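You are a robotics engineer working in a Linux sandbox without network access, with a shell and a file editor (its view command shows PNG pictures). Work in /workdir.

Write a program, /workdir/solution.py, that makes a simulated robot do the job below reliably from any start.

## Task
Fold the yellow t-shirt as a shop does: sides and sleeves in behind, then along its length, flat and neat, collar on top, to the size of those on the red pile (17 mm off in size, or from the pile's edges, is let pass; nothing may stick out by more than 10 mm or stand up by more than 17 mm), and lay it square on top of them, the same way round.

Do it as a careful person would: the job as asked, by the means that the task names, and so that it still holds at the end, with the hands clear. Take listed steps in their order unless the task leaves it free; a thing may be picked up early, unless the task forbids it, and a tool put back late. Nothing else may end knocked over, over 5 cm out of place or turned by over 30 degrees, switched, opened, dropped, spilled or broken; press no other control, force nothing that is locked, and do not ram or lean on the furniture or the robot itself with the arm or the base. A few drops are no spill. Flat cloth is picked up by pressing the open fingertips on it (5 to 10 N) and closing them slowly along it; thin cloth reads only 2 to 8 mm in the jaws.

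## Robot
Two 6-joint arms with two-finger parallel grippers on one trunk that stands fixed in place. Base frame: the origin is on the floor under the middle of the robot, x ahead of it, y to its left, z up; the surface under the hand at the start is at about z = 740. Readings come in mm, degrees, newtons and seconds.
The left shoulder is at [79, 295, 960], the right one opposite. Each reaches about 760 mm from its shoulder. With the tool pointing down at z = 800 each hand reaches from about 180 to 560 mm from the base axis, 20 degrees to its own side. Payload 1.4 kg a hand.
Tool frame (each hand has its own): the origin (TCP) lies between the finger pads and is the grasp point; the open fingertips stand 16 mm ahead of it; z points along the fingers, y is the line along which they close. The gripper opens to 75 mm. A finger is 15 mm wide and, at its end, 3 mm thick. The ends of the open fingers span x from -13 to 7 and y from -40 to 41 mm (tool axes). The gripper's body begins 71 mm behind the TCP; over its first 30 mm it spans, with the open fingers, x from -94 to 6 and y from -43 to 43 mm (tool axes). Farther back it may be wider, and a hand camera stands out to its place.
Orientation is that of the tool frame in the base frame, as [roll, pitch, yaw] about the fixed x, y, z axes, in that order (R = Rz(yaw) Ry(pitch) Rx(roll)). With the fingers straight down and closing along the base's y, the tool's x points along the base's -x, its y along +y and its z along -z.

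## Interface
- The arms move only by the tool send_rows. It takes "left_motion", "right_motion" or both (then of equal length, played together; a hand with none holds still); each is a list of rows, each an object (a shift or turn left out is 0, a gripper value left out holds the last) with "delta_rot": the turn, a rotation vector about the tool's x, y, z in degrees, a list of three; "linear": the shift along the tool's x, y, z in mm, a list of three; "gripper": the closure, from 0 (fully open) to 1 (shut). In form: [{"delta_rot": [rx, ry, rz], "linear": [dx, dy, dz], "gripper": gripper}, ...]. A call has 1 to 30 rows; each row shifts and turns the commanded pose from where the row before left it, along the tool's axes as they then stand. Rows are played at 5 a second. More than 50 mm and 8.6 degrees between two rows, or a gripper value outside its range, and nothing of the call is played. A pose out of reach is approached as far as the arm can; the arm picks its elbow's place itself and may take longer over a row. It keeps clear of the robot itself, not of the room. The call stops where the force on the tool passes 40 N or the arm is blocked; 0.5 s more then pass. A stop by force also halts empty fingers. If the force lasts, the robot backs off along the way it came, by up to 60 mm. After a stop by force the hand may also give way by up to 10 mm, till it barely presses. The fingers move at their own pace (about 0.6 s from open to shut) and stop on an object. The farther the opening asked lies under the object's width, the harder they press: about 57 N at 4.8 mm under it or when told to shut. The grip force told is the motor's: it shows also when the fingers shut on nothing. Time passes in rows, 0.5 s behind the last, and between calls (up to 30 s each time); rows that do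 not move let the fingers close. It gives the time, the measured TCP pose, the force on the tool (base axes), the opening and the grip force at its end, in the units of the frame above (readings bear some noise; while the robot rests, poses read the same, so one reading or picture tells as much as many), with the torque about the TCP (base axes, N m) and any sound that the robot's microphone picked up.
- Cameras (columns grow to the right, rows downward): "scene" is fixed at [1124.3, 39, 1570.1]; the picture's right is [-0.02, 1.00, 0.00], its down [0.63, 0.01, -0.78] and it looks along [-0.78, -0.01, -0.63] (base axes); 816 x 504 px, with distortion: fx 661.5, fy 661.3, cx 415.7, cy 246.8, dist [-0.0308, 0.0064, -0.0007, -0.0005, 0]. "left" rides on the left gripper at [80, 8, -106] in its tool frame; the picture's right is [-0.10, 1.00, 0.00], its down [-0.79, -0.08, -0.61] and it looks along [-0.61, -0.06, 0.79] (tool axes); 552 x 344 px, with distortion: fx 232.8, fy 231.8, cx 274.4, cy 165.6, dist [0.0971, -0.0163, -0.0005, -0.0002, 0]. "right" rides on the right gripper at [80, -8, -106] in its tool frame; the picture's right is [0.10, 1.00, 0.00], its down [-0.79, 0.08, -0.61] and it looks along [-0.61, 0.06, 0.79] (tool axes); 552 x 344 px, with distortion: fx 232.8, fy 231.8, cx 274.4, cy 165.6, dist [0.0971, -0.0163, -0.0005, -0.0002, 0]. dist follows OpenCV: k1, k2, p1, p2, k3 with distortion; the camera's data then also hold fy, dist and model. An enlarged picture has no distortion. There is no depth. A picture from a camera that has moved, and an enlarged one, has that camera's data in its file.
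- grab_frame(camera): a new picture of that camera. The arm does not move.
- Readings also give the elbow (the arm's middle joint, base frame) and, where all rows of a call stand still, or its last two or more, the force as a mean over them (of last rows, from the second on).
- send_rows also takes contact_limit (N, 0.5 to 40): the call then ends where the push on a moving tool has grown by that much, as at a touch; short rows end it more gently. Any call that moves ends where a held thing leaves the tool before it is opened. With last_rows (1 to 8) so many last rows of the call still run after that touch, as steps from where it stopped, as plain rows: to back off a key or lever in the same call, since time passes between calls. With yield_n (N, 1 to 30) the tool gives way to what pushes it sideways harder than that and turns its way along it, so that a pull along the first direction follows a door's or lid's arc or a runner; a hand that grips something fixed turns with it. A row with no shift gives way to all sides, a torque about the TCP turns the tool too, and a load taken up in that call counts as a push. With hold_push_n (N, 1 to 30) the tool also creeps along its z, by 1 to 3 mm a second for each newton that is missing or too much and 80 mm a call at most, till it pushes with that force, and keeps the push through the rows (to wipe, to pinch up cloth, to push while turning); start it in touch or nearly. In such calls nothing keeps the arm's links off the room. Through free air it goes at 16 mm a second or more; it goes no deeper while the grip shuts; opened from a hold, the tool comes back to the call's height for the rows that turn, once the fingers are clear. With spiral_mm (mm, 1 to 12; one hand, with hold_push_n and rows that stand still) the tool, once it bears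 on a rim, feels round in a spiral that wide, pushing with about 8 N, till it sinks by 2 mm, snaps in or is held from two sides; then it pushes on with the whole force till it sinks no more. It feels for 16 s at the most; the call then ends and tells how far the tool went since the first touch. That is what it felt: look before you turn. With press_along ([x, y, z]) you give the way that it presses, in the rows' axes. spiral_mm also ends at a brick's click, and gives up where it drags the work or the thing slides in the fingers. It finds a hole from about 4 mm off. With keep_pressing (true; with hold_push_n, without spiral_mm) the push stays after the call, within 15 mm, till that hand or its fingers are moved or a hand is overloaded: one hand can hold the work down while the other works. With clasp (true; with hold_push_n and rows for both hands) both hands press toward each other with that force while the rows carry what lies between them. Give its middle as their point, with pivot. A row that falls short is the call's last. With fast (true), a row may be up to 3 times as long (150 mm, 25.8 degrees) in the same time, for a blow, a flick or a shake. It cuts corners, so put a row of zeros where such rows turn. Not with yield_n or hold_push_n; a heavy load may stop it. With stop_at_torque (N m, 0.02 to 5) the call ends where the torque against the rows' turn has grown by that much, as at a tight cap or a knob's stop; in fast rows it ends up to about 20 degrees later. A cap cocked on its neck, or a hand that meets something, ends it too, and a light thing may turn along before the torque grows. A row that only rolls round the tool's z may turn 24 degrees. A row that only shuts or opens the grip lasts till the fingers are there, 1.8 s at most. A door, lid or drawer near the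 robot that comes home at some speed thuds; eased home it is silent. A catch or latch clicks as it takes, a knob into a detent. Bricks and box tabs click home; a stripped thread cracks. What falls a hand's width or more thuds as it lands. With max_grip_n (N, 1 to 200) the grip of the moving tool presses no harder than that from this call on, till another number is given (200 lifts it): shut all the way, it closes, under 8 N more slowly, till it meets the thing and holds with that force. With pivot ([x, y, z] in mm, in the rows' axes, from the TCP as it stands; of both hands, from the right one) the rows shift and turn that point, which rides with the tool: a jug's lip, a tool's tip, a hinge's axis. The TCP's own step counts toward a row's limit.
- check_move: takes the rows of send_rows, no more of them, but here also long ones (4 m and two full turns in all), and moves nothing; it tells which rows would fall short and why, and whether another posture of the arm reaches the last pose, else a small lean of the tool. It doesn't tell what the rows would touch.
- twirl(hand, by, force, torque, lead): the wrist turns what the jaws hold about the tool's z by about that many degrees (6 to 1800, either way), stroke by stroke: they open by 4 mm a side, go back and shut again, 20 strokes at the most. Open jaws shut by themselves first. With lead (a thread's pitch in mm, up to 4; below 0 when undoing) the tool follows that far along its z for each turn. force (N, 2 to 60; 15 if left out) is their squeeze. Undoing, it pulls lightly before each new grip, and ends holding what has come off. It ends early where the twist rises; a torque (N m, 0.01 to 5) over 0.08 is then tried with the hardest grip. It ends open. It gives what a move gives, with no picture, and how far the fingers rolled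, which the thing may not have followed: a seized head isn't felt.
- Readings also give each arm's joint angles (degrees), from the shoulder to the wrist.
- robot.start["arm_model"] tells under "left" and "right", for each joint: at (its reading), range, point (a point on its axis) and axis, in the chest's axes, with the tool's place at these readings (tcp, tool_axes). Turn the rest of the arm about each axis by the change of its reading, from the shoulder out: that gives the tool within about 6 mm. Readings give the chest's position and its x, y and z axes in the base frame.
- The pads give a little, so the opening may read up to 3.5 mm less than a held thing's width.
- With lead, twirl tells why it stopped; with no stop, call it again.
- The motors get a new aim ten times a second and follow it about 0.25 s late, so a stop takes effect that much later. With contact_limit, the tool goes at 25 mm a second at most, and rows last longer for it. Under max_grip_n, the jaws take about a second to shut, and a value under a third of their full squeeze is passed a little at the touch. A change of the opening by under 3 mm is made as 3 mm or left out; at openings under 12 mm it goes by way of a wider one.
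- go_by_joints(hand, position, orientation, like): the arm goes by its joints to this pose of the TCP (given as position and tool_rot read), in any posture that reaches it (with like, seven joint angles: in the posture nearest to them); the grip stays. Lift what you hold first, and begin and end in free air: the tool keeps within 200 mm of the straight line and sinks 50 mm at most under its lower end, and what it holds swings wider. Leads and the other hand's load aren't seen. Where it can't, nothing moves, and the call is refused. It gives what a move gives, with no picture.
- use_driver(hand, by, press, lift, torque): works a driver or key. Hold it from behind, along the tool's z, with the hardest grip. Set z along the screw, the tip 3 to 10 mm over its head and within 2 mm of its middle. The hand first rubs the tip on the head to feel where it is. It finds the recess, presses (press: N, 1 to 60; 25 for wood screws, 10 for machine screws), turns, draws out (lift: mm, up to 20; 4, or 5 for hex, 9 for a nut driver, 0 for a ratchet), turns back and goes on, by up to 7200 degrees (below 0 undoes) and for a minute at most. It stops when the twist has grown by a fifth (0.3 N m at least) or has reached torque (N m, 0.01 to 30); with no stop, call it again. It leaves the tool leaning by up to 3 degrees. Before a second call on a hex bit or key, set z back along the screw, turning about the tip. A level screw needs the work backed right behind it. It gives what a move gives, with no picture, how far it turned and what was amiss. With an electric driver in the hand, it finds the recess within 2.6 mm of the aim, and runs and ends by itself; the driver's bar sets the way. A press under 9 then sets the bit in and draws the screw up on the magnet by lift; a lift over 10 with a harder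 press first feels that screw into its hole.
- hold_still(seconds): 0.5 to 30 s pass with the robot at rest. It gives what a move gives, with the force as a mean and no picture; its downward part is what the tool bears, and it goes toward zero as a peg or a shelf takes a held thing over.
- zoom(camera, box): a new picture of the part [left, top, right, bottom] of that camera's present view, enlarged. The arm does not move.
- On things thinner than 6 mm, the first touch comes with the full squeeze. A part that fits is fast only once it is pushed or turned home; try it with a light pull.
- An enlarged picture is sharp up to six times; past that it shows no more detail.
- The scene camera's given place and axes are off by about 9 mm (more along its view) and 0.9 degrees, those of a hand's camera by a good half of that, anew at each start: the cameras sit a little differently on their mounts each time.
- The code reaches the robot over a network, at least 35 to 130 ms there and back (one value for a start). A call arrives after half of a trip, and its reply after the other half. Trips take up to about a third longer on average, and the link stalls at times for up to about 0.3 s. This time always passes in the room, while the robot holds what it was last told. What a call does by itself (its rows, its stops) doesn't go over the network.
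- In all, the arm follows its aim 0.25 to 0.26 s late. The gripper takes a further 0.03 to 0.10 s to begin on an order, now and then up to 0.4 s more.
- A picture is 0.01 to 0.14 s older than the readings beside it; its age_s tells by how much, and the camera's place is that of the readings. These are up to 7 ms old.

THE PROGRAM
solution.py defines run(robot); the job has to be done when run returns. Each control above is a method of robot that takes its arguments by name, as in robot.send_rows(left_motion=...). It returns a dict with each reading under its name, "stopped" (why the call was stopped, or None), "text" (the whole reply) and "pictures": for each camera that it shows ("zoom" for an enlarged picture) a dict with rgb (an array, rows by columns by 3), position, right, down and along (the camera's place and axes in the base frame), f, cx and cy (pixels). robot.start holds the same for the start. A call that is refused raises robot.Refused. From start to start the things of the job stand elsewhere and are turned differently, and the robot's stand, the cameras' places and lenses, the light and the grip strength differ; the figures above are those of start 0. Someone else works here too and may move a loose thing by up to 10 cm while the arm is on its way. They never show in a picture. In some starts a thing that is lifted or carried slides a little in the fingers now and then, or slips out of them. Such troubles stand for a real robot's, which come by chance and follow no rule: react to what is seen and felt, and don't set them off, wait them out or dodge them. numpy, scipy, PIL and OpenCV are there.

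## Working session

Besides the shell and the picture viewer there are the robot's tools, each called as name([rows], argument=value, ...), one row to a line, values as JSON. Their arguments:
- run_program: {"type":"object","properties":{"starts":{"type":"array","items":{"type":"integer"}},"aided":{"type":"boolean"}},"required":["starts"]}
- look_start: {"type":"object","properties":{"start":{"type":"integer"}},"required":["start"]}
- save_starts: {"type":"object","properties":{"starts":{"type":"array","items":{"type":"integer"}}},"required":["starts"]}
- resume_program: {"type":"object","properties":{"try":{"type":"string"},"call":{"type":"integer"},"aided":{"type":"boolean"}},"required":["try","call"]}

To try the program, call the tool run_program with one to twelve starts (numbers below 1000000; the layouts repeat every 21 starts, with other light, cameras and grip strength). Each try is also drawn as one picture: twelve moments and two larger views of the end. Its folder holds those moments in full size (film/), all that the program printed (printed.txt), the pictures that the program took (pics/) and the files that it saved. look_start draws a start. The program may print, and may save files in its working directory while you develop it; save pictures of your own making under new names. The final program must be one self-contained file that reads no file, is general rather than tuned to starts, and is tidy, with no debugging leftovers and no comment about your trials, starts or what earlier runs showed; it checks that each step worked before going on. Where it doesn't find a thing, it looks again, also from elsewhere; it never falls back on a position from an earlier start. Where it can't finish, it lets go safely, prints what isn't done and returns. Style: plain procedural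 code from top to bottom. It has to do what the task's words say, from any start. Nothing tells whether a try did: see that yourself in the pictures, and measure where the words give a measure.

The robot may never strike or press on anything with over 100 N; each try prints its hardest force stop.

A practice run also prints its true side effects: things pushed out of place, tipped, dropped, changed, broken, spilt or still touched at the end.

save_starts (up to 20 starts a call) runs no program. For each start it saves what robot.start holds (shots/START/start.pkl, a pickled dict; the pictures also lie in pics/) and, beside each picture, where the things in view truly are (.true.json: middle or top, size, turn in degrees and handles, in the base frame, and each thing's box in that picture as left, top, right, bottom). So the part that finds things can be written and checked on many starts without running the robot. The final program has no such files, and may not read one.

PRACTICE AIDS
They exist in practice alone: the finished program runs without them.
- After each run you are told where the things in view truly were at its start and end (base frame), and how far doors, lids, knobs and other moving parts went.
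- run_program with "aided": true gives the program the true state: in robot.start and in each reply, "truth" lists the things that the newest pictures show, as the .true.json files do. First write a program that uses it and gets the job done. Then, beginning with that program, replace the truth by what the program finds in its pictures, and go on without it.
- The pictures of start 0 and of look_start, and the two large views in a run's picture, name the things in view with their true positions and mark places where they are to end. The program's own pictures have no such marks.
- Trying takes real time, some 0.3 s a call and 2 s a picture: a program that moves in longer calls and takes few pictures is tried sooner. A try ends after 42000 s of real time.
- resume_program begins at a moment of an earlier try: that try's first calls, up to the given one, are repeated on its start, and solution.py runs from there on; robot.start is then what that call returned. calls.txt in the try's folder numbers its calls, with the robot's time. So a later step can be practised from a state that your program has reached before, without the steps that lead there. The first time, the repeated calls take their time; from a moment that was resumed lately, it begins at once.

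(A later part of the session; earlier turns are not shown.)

View /workdir/view/a.png

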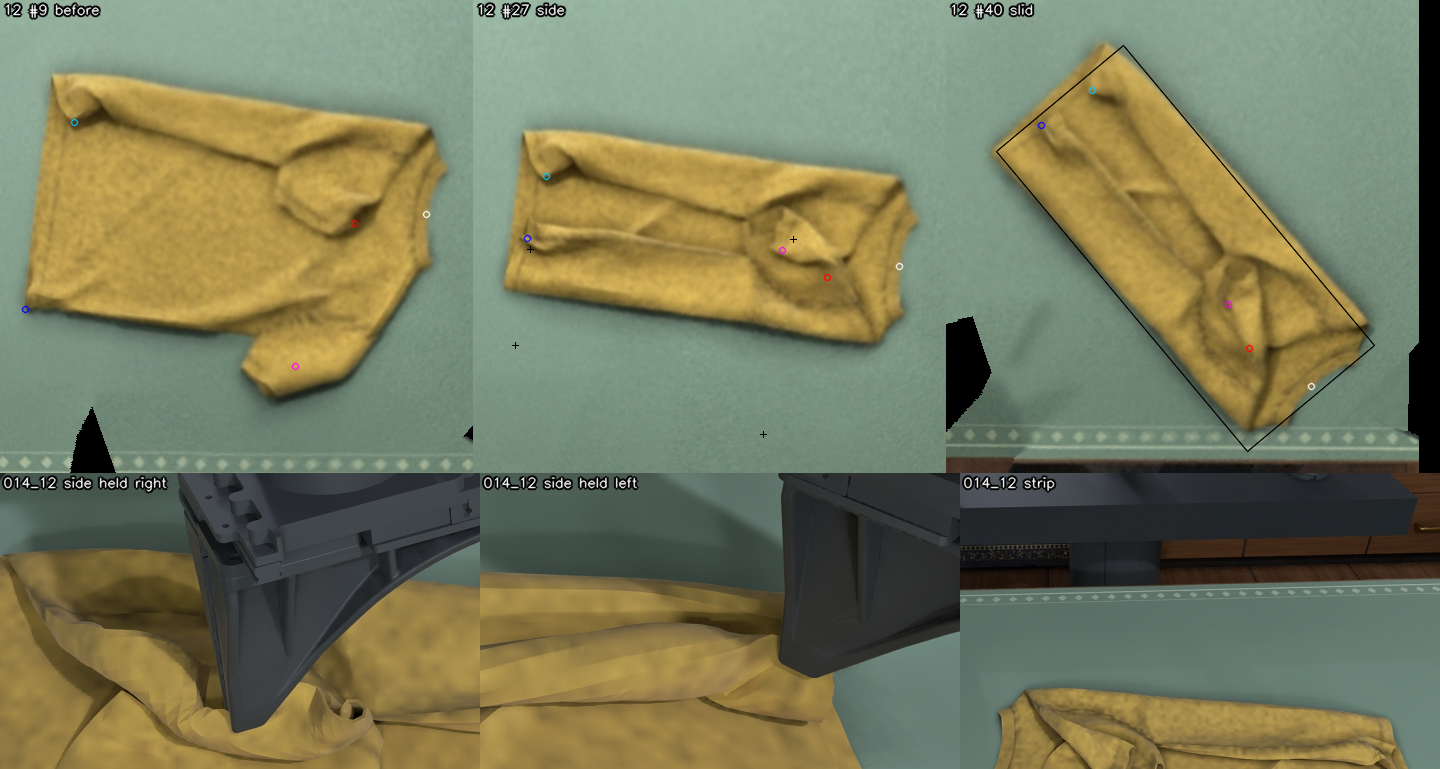

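```bash
cd /workdir/dev; ls; wc -l parts/*; cat parts/p2_sight.py
```

```text
__pycache__
both.sh
build.py
cal0.py
cal1.py
cal2.py
collars.pkl
dbg.py
ex.py
hooks.py
kin.py
layouts.pkl
lib.py
mk16.py
mkset.py
mock.py
mot0.py
neckR.pkl
parts
parts_old1
parts_old2
peeks.py
py
rec.py
set016.pkl
setA.pkl
sets.py
sheet.py
show.py
t_carry.py
t_close.py
t_col.py
t_cuff.py
t_drag.py
t_face.py
t_face2.py
t_feas.py
t_fric.py
t_gap.py
t_lay.py
t_layouts.py
t_match.py
t_neck.py
t_neck2.py
t_pile.py
t_plan.py
t_pose.py
t_rec.py
t_scene.py
t_set.py
t_track.py
t_x3.py
t_x4.py
t_x5.py
v.py
vis0.py
x1.py
x2.py
x3.py
x4.py
x5.py
  109 parts/p0_head.py
  215 parts/p1_arm.py
  388 parts/p2_sight.py
  146 parts/p2z_shape.py
  372 parts/p3_hands.py
  212 parts/p4_spread.py
  155 parts/p5_fold.py
  175 parts/p6_pile.py
   25 parts/p7_run.py
 1797 total
# ---------------------------------------------------------------- cameras

TABLE_TINT = np.array([0.175, 0.125])                    # log green over red, and over blue
# What the open gripper hides in the left hand's picture; the right hand's is its mirror image.
GRIPPER_OUTLINE = np.array([[205, 128], [228, 135], [228, 272], [268, 272], [272, 240], [328, 240], [316, 135],
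                            [340, 118], [385, 175], [455, 225], [508, 288], [462, 344], [120, 344], [58, 280],
                            [110, 220], [170, 178]])
FINGERTIPS = np.array([[1.5, -39.5, 0], [1.5, 39.5, 0]])  # from the tip, with the gripper open
# Expected errors of an arm, in the order of arm_model, and their spread.
ARM_ERRORS = np.r_[np.zeros(6), 0, 0.05, 0.05, 0.3, 0.2, 0.2, 0, 0.1, 0.1, 0.1, 0.1, 0.15, np.zeros(9), 0, -0.9]
ARM_SPREAD = np.r_[[0.35] * 3, 2.5, 2, 2.5, 1e-3, 0.03, 0.04, 0.12, 0.15, 0.1, 1e-3, [0.05] * 5, [4] * 3, [0.35] * 3,
                   [20] * 3, 0.25, 0.3]
MID_POSTURE = np.array([0.0, 30, 105, 45, 90, 0])        # here the readings place the tip best
SCENE_SPREAD = np.r_[[7.0] * 3, [0.7] * 3]


def gripper_mask(hand):
    outline = GRIPPER_OUTLINE if hand == "left" else np.c_[549 - GRIPPER_OUTLINE[:, 0], GRIPPER_OUTLINE[:, 1]]
    return cv2.fillPoly(np.zeros((344, 552), np.uint8), [outline], 1) > 0


def tints(rgb):
    level = np.log(cv2.GaussianBlur(rgb.astype(np.float32), (0, 0), 0.7) + 4)
    return level[..., 1] - level[..., 0], level[..., 1] - level[..., 2], np.exp(level[..., 1])


def colour_cast(rgb):
    """A camera's cast, judged by the green of the table."""
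    over_red, over_blue, light = tints(rgb)
    table = (over_red + over_blue > 0.2) & (over_red > 0.06) & (over_blue > 0) & (light > 70)
    if table.sum() < 500:
        return np.zeros(2)
    return np.array([np.median(over_red[table]), np.median(over_blue[table])]) - TABLE_TINT


def colour_masks(rgb, cast):
    """Three layers: where a picture shows the table, the yellow shirt and the red shirts."""
    over_red, over_blue, light = tints(rgb)
    over_red, over_blue = over_red - cast[0], over_blue - cast[1]
    table = (over_red + over_blue > 0.16) & (over_red > -0.01) & (over_blue > 0.02) & (over_blue < 0.33) & (light > 45)
    yellow = (over_blue >= 0.33) & (over_red > -0.08 - 0.3 * over_blue) & (over_red < 0.1)
    red = (over_red < -0.25) & (over_blue < 0.12)
    return np.dstack([table, yellow, red]).astype(np.uint8) * 255


def rays(lens, pixels):
    """Directions, in the camera's axes, in which these pixels look."""
    matrix = np.array([[lens["f"], 0, lens["cx"]], [0, lens.get("fy", lens["f"]), lens["cy"]], [0, 0, 1]])
    flat = cv2.undistortPoints(np.asarray(pixels, float).reshape(-1, 1, 2), matrix,
                               np.asarray(lens.get("dist", np.zeros(5)), float))
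    return unit(at_height(flat[:, 0], 1.0))


def pixels_of(lens, points):
    """Where points, given in the camera's axes, show in its picture."""
    x, y = (np.clip(points[..., i] / np.maximum(points[..., 2], 1e-3), -3, 3) for i in (0, 1))
    k1, k2, p1, p2 = (float(k) for k in lens.get("dist", np.zeros(5))[:4])
    r2 = np.minimum(x * x + y * y, 3)
    bulge = 1 + k1 * r2 + k2 * r2 * r2
    return np.stack([lens["cx"] + lens["f"] * (x * bulge + 2 * p1 * x * y + p2 * (r2 + 2 * x * x)),
                     lens["cy"] + lens.get("fy", lens["f"]) * (y * bulge + p1 * (r2 + 2 * y * y) + 2 * p2 * x * y)], -1)


def on_level(place, directions, z):
    return (place + directions * (z - place[2]) / np.minimum(directions[..., 2:], -1e-3))[..., :2]


def told_pose(picture):
    axes = np.c_[picture["right"], picture["down"], picture["along"]]
    return np.array(picture["position"], float), Rotation.from_matrix(axes).as_matrix()


def table_rim(lens, table, hidden):
    """Short stretches of the table's rim in a picture, each as the rays to its two ends."""
    _, labels, stats, _ = cv2.connectedComponentsWithStats(cv2.morphologyEx(table, cv2.MORPH_OPEN, disk(2)))
    table = ((stats[:, 4] > 1500)[labels] & (labels > 0)).astype(np.uint8)
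    contours = [c[:, 0] for c in cv2.findContours(table, cv2.RETR_EXTERNAL, cv2.CHAIN_APPROX_NONE)[0]]
    if not contours:
        return np.zeros((0, 2, 3))
    usable = np.pad(~hidden[4:-4, 4:-4], 4)
    ends = [rays(lens, ndimage.gaussian_filter1d(c.astype(float), 2, axis=0, mode="wrap")[::12]) for c in contours]
    flat = [(e[:, :2] / e[:, 2:] * lens["f"]).astype(np.float32) for e in ends]
    hull = cv2.convexHull(np.vstack(flat))
    stretches = []
    for contour, end, points in zip(contours, ends, flat):
        good = usable[contour[::12, 1], contour[::12, 0]] & [cv2.pointPolygonTest(hull, p.tolist(), True) < 4 for p in points]
        stretches.append(np.stack([end[:-1], end[1:]], 1)[good[:-1] & good[1:]])
    return np.vstack(stretches)


def fingertip_pixels(bot, hand):
    """Where the open fingertips show: the tops of what stays dark in all of a hand's pictures. NaN if unclear."""
    place, axes = bot.mounts[hand]
    found = np.full((2, 2), np.nan)
    for finger, (x, y) in enumerate(pixels_of(bot.lenses[hand], (FINGERTIPS - place) @ axes).astype(int)):
        light = np.percentile([view.rgb[y - 24:y + 24, x - 28:x + 28, 1] for view in bot.views if view.camera == hand], 75, 0)
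        labels, _ = ndimage.label(light < (np.median(light[:8]) + np.percentile(light[-8:], 15)) / 2)
        rows, columns = np.nonzero((labels > 0) & (labels == labels[-1, light[-1].argmin()]))
        if len(rows) > 20 and rows[0] > 0:
            found[finger] = x - 28 + columns[:5].mean(), y - 24.5 + rows[:5].mean()
    return found


def make_view(bot, camera, picture):
    lens = {key: picture[key] for key in ("f", "fy", "cx", "cy", "dist") if key in picture}
    view = SimpleNamespace(camera=camera, lens=lens, rgb=picture["rgb"], told=told_pose(picture), nudge=np.zeros(3),
                           masks=colour_masks(picture["rgb"], bot.casts[camera]))
    if camera in HANDS:
        view.q = read_joints(bot.reply, camera)
        view.torques = weight_torques(AS_TOLD[camera], view.q)
    return view


def whole_view(bot, camera, picture):
    """A camera's whole picture, with the marks in it that serve to calibrate."""
    view = make_view(bot, camera, picture)
    hidden = gripper_mask(camera) if camera in HANDS else np.zeros(view.rgb.shape[:2], bool)
    view.rim = table_rim(view.lens, view.masks[..., 0].copy(), hidden)
    return view


def snap(bot, camera):
    return whole_view(bot, camera, bot.robot.grab_frame(camera=camera)["pictures"][camera])


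def camera_pose(bot, view, arm=None):
    """The true place and axes of the camera that took a view."""
    if view.camera not in HANDS:
        return view.told[0] + bot.scene_errors[:3], view.told[1] @ twist(bot.scene_errors[3:] + view.nudge)
    arm = arm or bot.arms[view.camera]
    tip, tool = tip_pose(arm, view.q + joint_error(arm, view.torques))
    place, axes = bot.mounts[view.camera]
    return tip + tool @ (place + arm.camera_shift), tool @ axes @ twist(arm.camera_turn + view.nudge)


# ---------------------------------------------------------------- calibration on the table's rim

# Postures, the same for both arms, that work every joint while the cameras see the table.
SURVEY = np.array([[-45.0, -5, 135, 10, 120, -105], [-25, 30, 40, 55, 65, -105], [15, 35, 60, 75, 65, -90],
                   [25, 10, 35, 80, 85, -80], [0, 30, 75, 50, 60, -60], [-50, 25, 95, 80, 45, -30],
                   [35, -15, 75, 75, 65, -35], [20, 0, 90, 70, 55, 5], [30, -15, 105, 80, 100, 40],
                   [10, 50, 40, 60, 110, 70]])[::-1]


def rim_on_table(bot, view):
    """Middles and outward bearings of a view's stretches of rim."""
    place, axes = camera_pose(bot, view)
    ends = on_level(place, view.rim @ axes.T, bot.table_z)
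    return ends.mean(1), bearing(ends[:, 1] - ends[:, 0]) - 90


def rim_sides(bot, view):
    return np.round((rim_on_table(bot, view)[1] - bot.table[0]) / 90).astype(int) % 4


def guess_table(bot):
    """The table as its turn and the distances of its four edges from the origin."""
    middles, outward = (np.concatenate(x) for x in zip(*(rim_on_table(bot, view) for view in bot.views)))
    middles, outward = middles[length(middles) < 1600], outward[length(middles) < 1600]
    if len(middles) < 40:
        raise GiveUp("the table's edges were not found")
    angle = max(range(-45, 45), key=lambda a: np.exp(-(wrap(outward - a, 90) / 5) ** 2).sum())
    reaches = []
    for side in angle + 90 * np.arange(4):
        along = np.abs(wrap(outward - side)) < 15
        reaches.append(np.median(middles[along] @ heading(side)) if along.sum() > 5 else 3000.0)
    bot.table = np.array([angle] + reaches)


def rim_misfit(place, axes, rim, sides, table, table_z):
    """By what angle, in radians, rays to the rim from cameras at these places miss the table's edges."""
    outward = table[0] + 90 * sides
    normals = unit(np.cross(at_height(heading(outward) * table[1 + sides, None], table_z) - place, at_height(heading(outward + 90), 0)))
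    return ((axes @ rim[..., None])[..., 0] * normals).sum(1)


def calibrate(bot, tolerances):
    """Fit the errors of both arms and all cameras, and the table's place, to the rim and fingertips seen so far."""
    spread = np.r_[ARM_SPREAD, ARM_SPREAD, SCENE_SPREAD, 20, [300] * 4, 1.5]
    expected = np.r_[ARM_ERRORS, ARM_ERRORS, np.zeros(6), bot.table, TABLE_HEIGHT]
    owned = {"left": np.arange(29), "right": np.arange(29, 58), "scene": np.arange(58, 64)}
    x = np.r_[bot.errors, bot.table, bot.table_z]

    def misfit(x, camera):
        views = [view for view in bot.views if view.camera == camera]
        errors, firm = x[owned[camera]], []
        if camera in HANDS:
            arm, (place, axes) = arm_model(camera, errors), bot.mounts[camera]
            fingertips = pixels_of(bot.lenses[camera], (FINGERTIPS - place - arm.camera_shift) @ axes @ twist(arm.camera_turn))
            off_reading = tip_pose(arm, as_true(arm, MID_POSTURE))[0] - tip_pose(AS_TOLD[camera], MID_POSTURE)[0]
            firm = np.r_[np.nan_to_num(fingertips - bot.fingertips[camera]).ravel(), off_reading / 3]
            places, turns = camera_pose(bot, SimpleNamespace(camera=camera, nudge=0, q=np.array([view.q for view in views]),
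                                                             torques=np.array([view.torques for view in views])), arm)
        else:
            places, turns = (np.array([views[0].told[0] + errors[:3]]), np.array([views[0].told[1] @ twist(errors[3:])]))
        owner = np.repeat(np.arange(len(views)), [len(view.rim) for view in views])
        rim = np.vstack([view.rim[:, 0] for view in views])
        return np.r_[rim_misfit(places[owner], turns[owner], rim, sides[camera], x[64:69], x[69]) * views[0].lens["f"], firm]

    for tolerance in tolerances:
        sides = {camera: np.concatenate([rim_sides(bot, view) for view in bot.views if view.camera == camera]) for camera in owned}
        normal, gradient = np.eye(len(x)), (x - expected) / spread
        for camera, own in owned.items():
            now = misfit(x, camera)
            slopes = np.zeros((len(now), len(x)))
            for column in np.r_[own, 64:70]:
                slopes[:, column] = (misfit(x + 1e-4 * spread * (np.arange(len(x)) == column), camera) - now) / 1e-4
            weights = 0.5 / tolerance ** 2 / (1 + (now / tolerance) ** 2) ** 2
            weights[len(sides[camera]):] = 1 / (1 + (now[len(sides[camera]):] / 15) ** 2)
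            normal += slopes.T * weights @ slopes
            gradient += slopes.T * weights @ now
        x = x - spread * np.linalg.solve(normal, gradient)
        set_errors(bot, x[:64])
        bot.table, bot.table_z = x[64:69], x[69]


def set_errors(bot, errors):
    bot.errors, bot.scene_errors = errors, errors[58:]
    bot.arms = {"left": arm_model("left", errors[:29]), "right": arm_model("right", errors[29:58])}


def settle_view(bot, view):
    """Take out what play in the joints has left of a single view's error."""
    sides = rim_sides(bot, view)

    def misfit(nudge):
        view.nudge = nudge
        return np.r_[rim_misfit(*camera_pose(bot, view), view.rim[:, 0], sides, bot.table, bot.table_z) * view.lens["f"], nudge / 0.2]

    view.nudge = least_squares(misfit, np.zeros(3), loss="cauchy", f_scale=1.5, max_nfev=12).x


def table_room(bot, points):
    """How far points lie inside the table's rim."""
    return (bot.table[1:] - points @ heading(bot.table[0] + 90 * np.arange(4)).T).min(-1)


def wake(robot):
    """All that the program knows about the robot, set up from the start's readings."""
    start = robot.start
    bot = SimpleNamespace(robot=robot, reply=start, aim={hand: read_joints(start, hand) for hand in HANDS}, aim_lost=set(),
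                          table=None, table_z=TABLE_HEIGHT, pile=None, mounts={}, lenses={}, fingertips={},
                          casts={camera: colour_cast(picture["rgb"]) for camera, picture in start["pictures"].items()})
    set_errors(bot, np.r_[ARM_ERRORS, ARM_ERRORS, np.zeros(6)])
    for hand in HANDS:
        tip, tool = tip_pose(AS_TOLD[hand], bot.aim[hand])
        place, axes = told_pose(start["pictures"][hand])
        bot.mounts[hand] = tool.T @ (place - tip), tool.T @ axes
        bot.lenses[hand] = start["pictures"][hand]
    bot.views = [whole_view(bot, camera, picture) for camera, picture in start["pictures"].items()]
    bot.lookouts = {hand: lookouts(hand) for hand in HANDS}
    return bot


def survey(bot):
    for posture in SURVEY:
        travel(bot, {hand: posture for hand in HANDS}, FULL_OPENING)
        bot.views += [snap(bot, hand) for hand in HANDS]
    bot.fingertips = {hand: fingertip_pixels(bot, hand) for hand in HANDS}
    guess_table(bot)
    calibrate(bot, (20, 12, 7, 4, 2, 1.2, 1))


# ---------------------------------------------------------------- the table seen from above

CELL = 2.0
MAP_ORIGIN = np.array([-200.0, -900.0])
MAP_SHAPE = (600, 900)


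def map_points(cells):
    return MAP_ORIGIN + CELL * np.asarray(cells, float)


def map_value(layer, points):
    return ndimage.map_coordinates(layer, np.moveaxis((points - MAP_ORIGIN) / CELL, -1, 0), order=1, output=float, mode="nearest")


def lookouts(hand):
    """Postures from which a hand can look, high above the table and on its own side of the robot."""
    q = np.random.default_rng(0).uniform([-75, -30, 30, 30, 35, -110], [45, 60, 130, 82, 145, 110], (12000, 6))
    balls = arm_balls(AS_TOLD[hand], q)
    tip, tool = tip_pose(AS_TOLD[hand], q)
    return q[(room_around(balls, 930) > 10) & (tip[:, 2] > 930) & ((SIDE[hand] * balls[..., 1] - BALL_RADII).min(1) > 20)
             & (SIDE[hand] * tip[:, 1] > 60) & (balls[:, 5:, 0].min(1) > 90) & (tool[:, 2, 2] < -0.6)][:2500]


def sight_quality(bot, hand, postures, points):
    """How well a hand's camera sees each point from each posture: 0 for not at all, 1 for straight from above."""
    tip, tool = tip_pose(bot.arms[hand], postures)
    place = tip + tool @ bot.mounts[hand][0]
    sight = points - place[:, None]
    clear = np.pad(~ndimage.binary_dilation(gripper_mask(hand), iterations=5)[10:-10, 10:-10], 10)
    x, y = np.moveaxis(np.clip(pixels_of(bot.lenses[hand], sight @ (tool @ bot.mounts[hand][1])), 0, [551, 343]).astype(int), -1, 0)
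    seen = clear[y, x]
    for z in PLATFORM[:, 2]:
        crossing = place[:, None, :2] + sight[..., :2] * (z - place[:, None, 2:]) / sight[..., 2:]
        seen &= ((crossing < PLATFORM[0, :2]) | (crossing > PLATFORM[1, :2])).any(-1)
    return seen * (0.3 + 0.7 * (sight[..., 2] / length(sight)) ** 2)


def look_at(bot, points, views, hands=HANDS):
    """New views of places on the table, from the postures that add most to the given views.

    Gives none where these already show the places about as well as they can be seen.
    """
    points = at_height(points[np.linspace(0, len(points) - 1, 120).astype(int)], bot.table_z)
    quality = {hand: sight_quality(bot, hand, bot.lookouts[hand], points) for hand in hands}
    covered = {hand: np.zeros(len(points)) for hand in HANDS}
    for view in views:
        if view.camera in HANDS:
            seen = sight_quality(bot, view.camera, as_true(bot.arms[view.camera], view.q)[None], points)[0]
            covered[view.camera] = np.maximum(covered[view.camera], seen)
    best = np.max([quality[hand].max(0) for hand in hands], 0)
    if len(views) > 3 and (np.maximum(*covered.values()) < 0.78 * best).sum() < 2:
        return []
    goals = {}
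    for hand in sorted(hands, key=lambda h: -quality[h].sum(1).max()):
        gain = (np.maximum(quality[hand] - np.maximum(*covered.values()), 0) ** 1.5
                + 0.1 * np.maximum(quality[hand] - covered[hand], 0) + 0.02 * quality[hand]).sum(1)
        goals[hand] = bot.lookouts[hand][gain.argmax()]
        covered[hand] = np.maximum(covered[hand], quality[hand][gain.argmax()])
    travel(bot, goals, FULL_OPENING)
    if hands == HANDS:
        regain_aim(bot)
    new = [snap(bot, hand) for hand in hands]
    if len(bot.views) < 50 and hands == HANDS:
        bot.views += new
        calibrate(bot, (1,))
    for view in new:
        settle_view(bot, view)
    return new


def seen_at(bot, view, layer, points):
    """What a layer of a view shows at a grid of points in space; 0 outside the picture."""
    place, axes = camera_pose(bot, view)
    pixels = pixels_of(view.lens, (points - place.astype(np.float32)) @ axes.astype(np.float32))
    return cv2.remap(layer, pixels.astype(np.float32), None, cv2.INTER_LINEAR)


def colour_map(bot, views, colour, z):
    """The largest patch at height z that some view shows in a colour (1 yellow, 2 red) and none shows as bare."""
    points = at_height(map_points(np.moveaxis(np.indices(MAP_SHAPE), 0, -1)), z).astype(np.float32)
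    shown = np.zeros(MAP_SHAPE + (3,), bool)
    for view in views:
        masks = view.masks.copy()
        if view.camera not in HANDS:
            masks[..., 0] = cv2.erode(masks[..., 0], disk(2))
        shown |= seen_at(bot, view, masks, points) > [230, 127, 127]
    bare = shown[..., 0] | (shown[..., 2] if colour == 1 and z > bot.pile.top else False)
    patch = shown[..., colour] & ~bare & (table_room(bot, points[..., :2]) > (12 if colour == 2 else -8))
    patch = cv2.morphologyEx(patch.astype(np.uint8), cv2.MORPH_CLOSE, disk(1))
    labels, count = ndimage.label(cv2.morphologyEx(patch, cv2.MORPH_OPEN, disk(1)))
    largest = 1 + np.argmax(np.bincount(labels.ravel(), minlength=2)[1:])
    return ndimage.binary_fill_holes(labels == largest)


def outline_of(patch):
    """The rim of a patch as points about 4 mm apart, counter-clockwise."""
    contour = max(cv2.findContours(patch.astype(np.uint8), cv2.RETR_EXTERNAL, cv2.CHAIN_APPROX_NONE)[0], key=len)
    return map_points(ndimage.gaussian_filter1d(contour[:, 0, ::-1].astype(float), 1, axis=0, mode="wrap"))[::2]


def shape_of(patch):
    """A patch with its outline, its cells and a map of the distance from it (below 0 inside)."""
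    inside, outside = (cv2.distanceTransform(x.astype(np.uint8), cv2.DIST_L2, 5) for x in (patch, ~patch))
    return SimpleNamespace(patch=patch, outline=outline_of(patch), points=map_points(np.argwhere(patch)),
                           distance=CELL * np.where(patch, 0.5 - inside, outside - 0.5))


def find_patch(bot, colour, z, near, name):
    """Look for a coloured thing round the points `near`, or all over the table; look again till it is seen whole."""
    everywhere = np.mgrid[100:800:35, -750:750:35].reshape(2, -1).T.astype(float)
    everywhere = everywhere[table_room(bot, everywhere) > 0]
    views, shape = [], None
    for _ in range(6):
        new = look_at(bot, everywhere if near is None else near, views)
        if not new:
            break
        views += new if views else [snap(bot, "scene")] + new
        patch = colour_map(bot, views, colour, z)
        shape = shape_of(patch) if patch.sum() * CELL ** 2 > 8000 else None
        near = None if shape is None else map_points(np.argwhere(np.abs(shape.distance - 10) < 15))
    if shape is None:
        raise GiveUp(f"the {name} was not found")
    shape.views = views
    return shape
```

```bash
cd /workdir/dev; cat parts/p2z_shape.py
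```

```text
# ---------------------------------------------------------------- the shirt's shape

# One half of the flat shirt's outline in its own frame: x toward the collar, from the collar's top.
SHIRT_LENGTH, HALF_WIDTH = 430.0, 155.0
HALF_SHIRT = np.array([[-16.0, 0], [-12, 30], [0, 53], [-38, 134], [-72, 190], [-109, 243], [-189, 201], [-173, 157],
                       [-SHIRT_LENGTH, HALF_WIDTH], [-SHIRT_LENGTH, 0]])
CUFF, HEM_CORNER = HALF_SHIRT[5:7].mean(0), HALF_SHIRT[8]
SHIRT_CORNERS = np.vstack([HALF_SHIRT, HALF_SHIRT[-2::-1] * [1, -1]])
SHIRT_RIM = np.vstack([between(a, b, length(b - a) / 7) for a, b in zip(SHIRT_CORNERS, SHIRT_CORNERS[1:])])
RIM_X, RIM_Y = SHIRT_RIM.T
TOP_RIM = RIM_X > -200
YOKE_RIM = RIM_X > -50
HEM_RIM = RIM_X < -270
BODY_RIM = (RIM_X < -235) | (RIM_X > -22)
CUFF_RIM = (SHIRT_RIM @ [-0.47, 0.88] > 238) & TOP_RIM


def outward(outline, reach):
    """Bearings of a counter-clockwise outline's outer side."""
    return bearing(np.roll(outline, -reach, 0) - np.roll(outline, reach, 0)) - 90


def rim_gaps(shirt, pose):
    """For each point of the flat shirt's rim: how far outside the cloth it lies, and how well on the outline (0 to 1)."""
    places = to_table(pose, SHIRT_RIM)
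    nearest = cKDTree(shirt.outline).query(places)[1]
    skew = wrap(outward(shirt.outline, 3)[nearest] - outward(SHIRT_RIM, 2) - pose[2])
    gaps = map_value(shirt.distance, places)
    return gaps, np.exp(-(gaps / 9) ** 2 - (skew / 30) ** 2)


def settle_pose(shirt, pose, points):
    return least_squares(lambda p: map_value(shirt.distance, to_table(p, points)), pose, loss="cauchy", f_scale=4,
                         x_scale=[1, 1, 0.3], max_nfev=25).x


def match_rim(shirt, part, angles=np.arange(0, 360, 3.0)):
    """The pose in which a part of the flat shirt's rim lies best on the outline, and the share of it that does."""
    outline, bearings = shirt.outline[::2], outward(shirt.outline, 3)[::2]
    points, middle = SHIRT_RIM[part], SHIRT_RIM[part].mean(0)
    corner = outline.mean(0) - 600
    peaks = []
    for angle in angles:
        seen, model = np.nonzero(np.abs(wrap(bearings[:, None] - outward(SHIRT_RIM, 2)[part] - angle)) < 20)
        middles = outline[seen] - to_table(np.array([0, 0, angle]), points[model] - middle)
        votes = np.bincount(np.clip((middles - corner) / 6, 0, 199).astype(int) @ [200, 1], minlength=40000)
        votes = cv2.GaussianBlur(votes.reshape(200, 200).astype(np.float32), (0, 0), 1.1)
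        place = corner + 6 * (np.array(np.unravel_index(votes.argmax(), votes.shape)) + 0.5)
        peaks.append((votes.max(), moved(np.r_[place, angle], *-middle)))
    heights = np.array([height for height, _ in peaks])
    summits = np.flatnonzero(heights == ndimage.maximum_filter1d(heights, 7, mode="wrap"))
    poses = [settle_pose(shirt, peaks[i][1], points) for i in summits[np.argsort(-heights[summits])[:5]]]
    shares = [rim_gaps(shirt, pose)[1][part].mean() for pose in poses]
    return poses[np.argmax(shares)], max(shares)


def covered(shirt, pose, low, high):
    """The share of a box, given in the frame of a pose, that is cloth."""
    points = np.mgrid[low[0]:high[0]:10, low[1]:high[1]:10].reshape(2, -1).T
    return (map_value(shirt.distance, to_table(pose, points)) < 0).mean()


def cloth_around(shirt, radius):
    """For each point of the outline, the share of a disk round it that is cloth: a quarter at a square corner."""
    counts = cKDTree(shirt.points).query_ball_point(shirt.outline, radius, return_length=True)
    return counts * CELL ** 2 / (np.pi * radius ** 2)


def tip_near(shirt, place, reach):
    """The sharpest point of the outline near a place on it."""
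    distance = length(shirt.outline - place)
    return shirt.outline[np.argmin(np.where(distance < reach, cloth_around(shirt, 40), 1) + 0.001 * distance)]


def grip_at_tip(shirt, tip):
    """Where to pinch a tip of the outline, and the bearing along which the jaws should close."""
    inward = unit(shirt.points[length(shirt.points - tip) < 40].mean(0) - tip)
    return tip + 18 * inward, bearing(inward)


def grips_near(shirt, pose, points, inset):
    """The points nearest to the given ones that lie so far inside the cloth, all in the frame of a pose."""
    inside = from_table(pose, shirt.points[map_value(shirt.distance, shirt.points) < -inset])
    return inside[cKDTree(inside).query(points)[1]]


def measure_folded(shape, angle):
    """A folded shirt with its collar toward about this bearing: the pose of its middle, and its length and width."""
    pose = np.r_[shape.points.mean(0), angle]
    for _ in range(4):
        x, y = from_table(pose, shape.outline).T
        facing = wrap(outward(shape.outline, 4) - pose[2])
        along = (x > x.min() + 25) & (x < x.max() - 45)
        left, right = along & (np.abs(facing - 90) < 40), along & (np.abs(facing + 90) < 40)
        bottom = (np.abs(facing) > 140) & (x < x.min() + 45)
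        if min(left.sum(), right.sum(), bottom.sum()) < 5:
            raise Spoilt("the folded shirt has no clear edges")
        slopes = [np.polyfit(x[side], y[side], 1)[0] for side in (left, right)]
        low, high = np.array([np.median(x[bottom]), np.median(y[right])]), np.array([x.max(), np.median(y[left])])
        pose = moved(pose, *(low + high) / 2, np.degrees(np.arctan(np.mean(slopes))))
    return pose, high - low


def find_pile(bot, near=None):
    seen = find_patch(bot, 2, bot.table_z + 33, near, "red pile")
    centre, size, angle = cv2.minAreaRect(seen.outline.astype(np.float32))
    pose = np.r_[centre, angle + 90 * (size[1] > size[0])]
    ends = to_table(pose, [[x * max(size) / 2, y] for x in (1, -1) for y in np.linspace(-0.4, 0.4, 17) * min(size)])
    shoulders_ahead = np.diff(map_value(seen.distance, ends).reshape(2, -1).mean(1))[0] < 0
    pose, size = measure_folded(seen, pose[2] + (0 if shoulders_ahead else 180))
    bot.pile = SimpleNamespace(pose=pose, size=size, top=bot.table_z + 42)
    dev_pile(bot)  #DEV


def find_shirt(bot, near=None, height=3):
    shirt = find_patch(bot, 1, bot.table_z + height, near, "yellow shirt")
    dev_look(bot, shirt, height)  #DEV
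    return shirt


def collar_picture(bot, pose):
    """The brightness round the collar, seen from above in steps of 1 mm: rows run down from x = 25, columns along y."""
    grid = at_height(to_table(pose, np.moveaxis(np.mgrid[25:-115:-1, -90:91], 0, -1)), bot.table_z + 3)
    corners = grid[[0, 0, -1, -1], [0, -1, 0, -1]]
    postures = {hand: np.vstack([joints_now(bot, hand), bot.lookouts[hand]]) for hand in HANDS}
    quality = {hand: sight_quality(bot, hand, postures[hand], corners).min(1) + 0.15 * (np.arange(len(postures[hand])) == 0)
               for hand in HANDS}
    hand = max(HANDS, key=lambda hand: quality[hand].max())
    if quality[hand].argmax() > 0:
        travel(bot, {hand: postures[hand][quality[hand].argmax()]})
        regain_aim(bot)
    view = snap(bot, hand)
    settle_view(bot, view)
    place, axes = camera_pose(bot, view)
    pixels = pixels_of(view.lens, (corners - place) @ axes)
    box = np.clip(np.r_[pixels.min(0) - 4, pixels.max(0) + 4], [0, 0, 20, 20], [531, 323, 551, 343])
    picture = bot.robot.zoom(camera=hand, box=box.astype(int).tolist())["pictures"]["zoom"]
    pixels = pixels_of({key: picture[key] for key in ("f", "cx", "cy")}, (grid - place) @ axes @ view.told[1].T @ told_pose(picture)[1])
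    light = cv2.GaussianBlur(picture["rgb"][..., :2].mean(-1, dtype=np.float32), (0, 0), 0.8)
    return cv2.remap(light, pixels.astype(np.float32), None, cv2.INTER_LINEAR, borderMode=cv2.BORDER_REPLICATE)


def shows_front(bot, pose):
    """Whether the front of the shirt, with its deep neckline, is on top."""
    picture = collar_picture(bot, pose)
    return dev_face(bot, pose, picture)  #DEV
```

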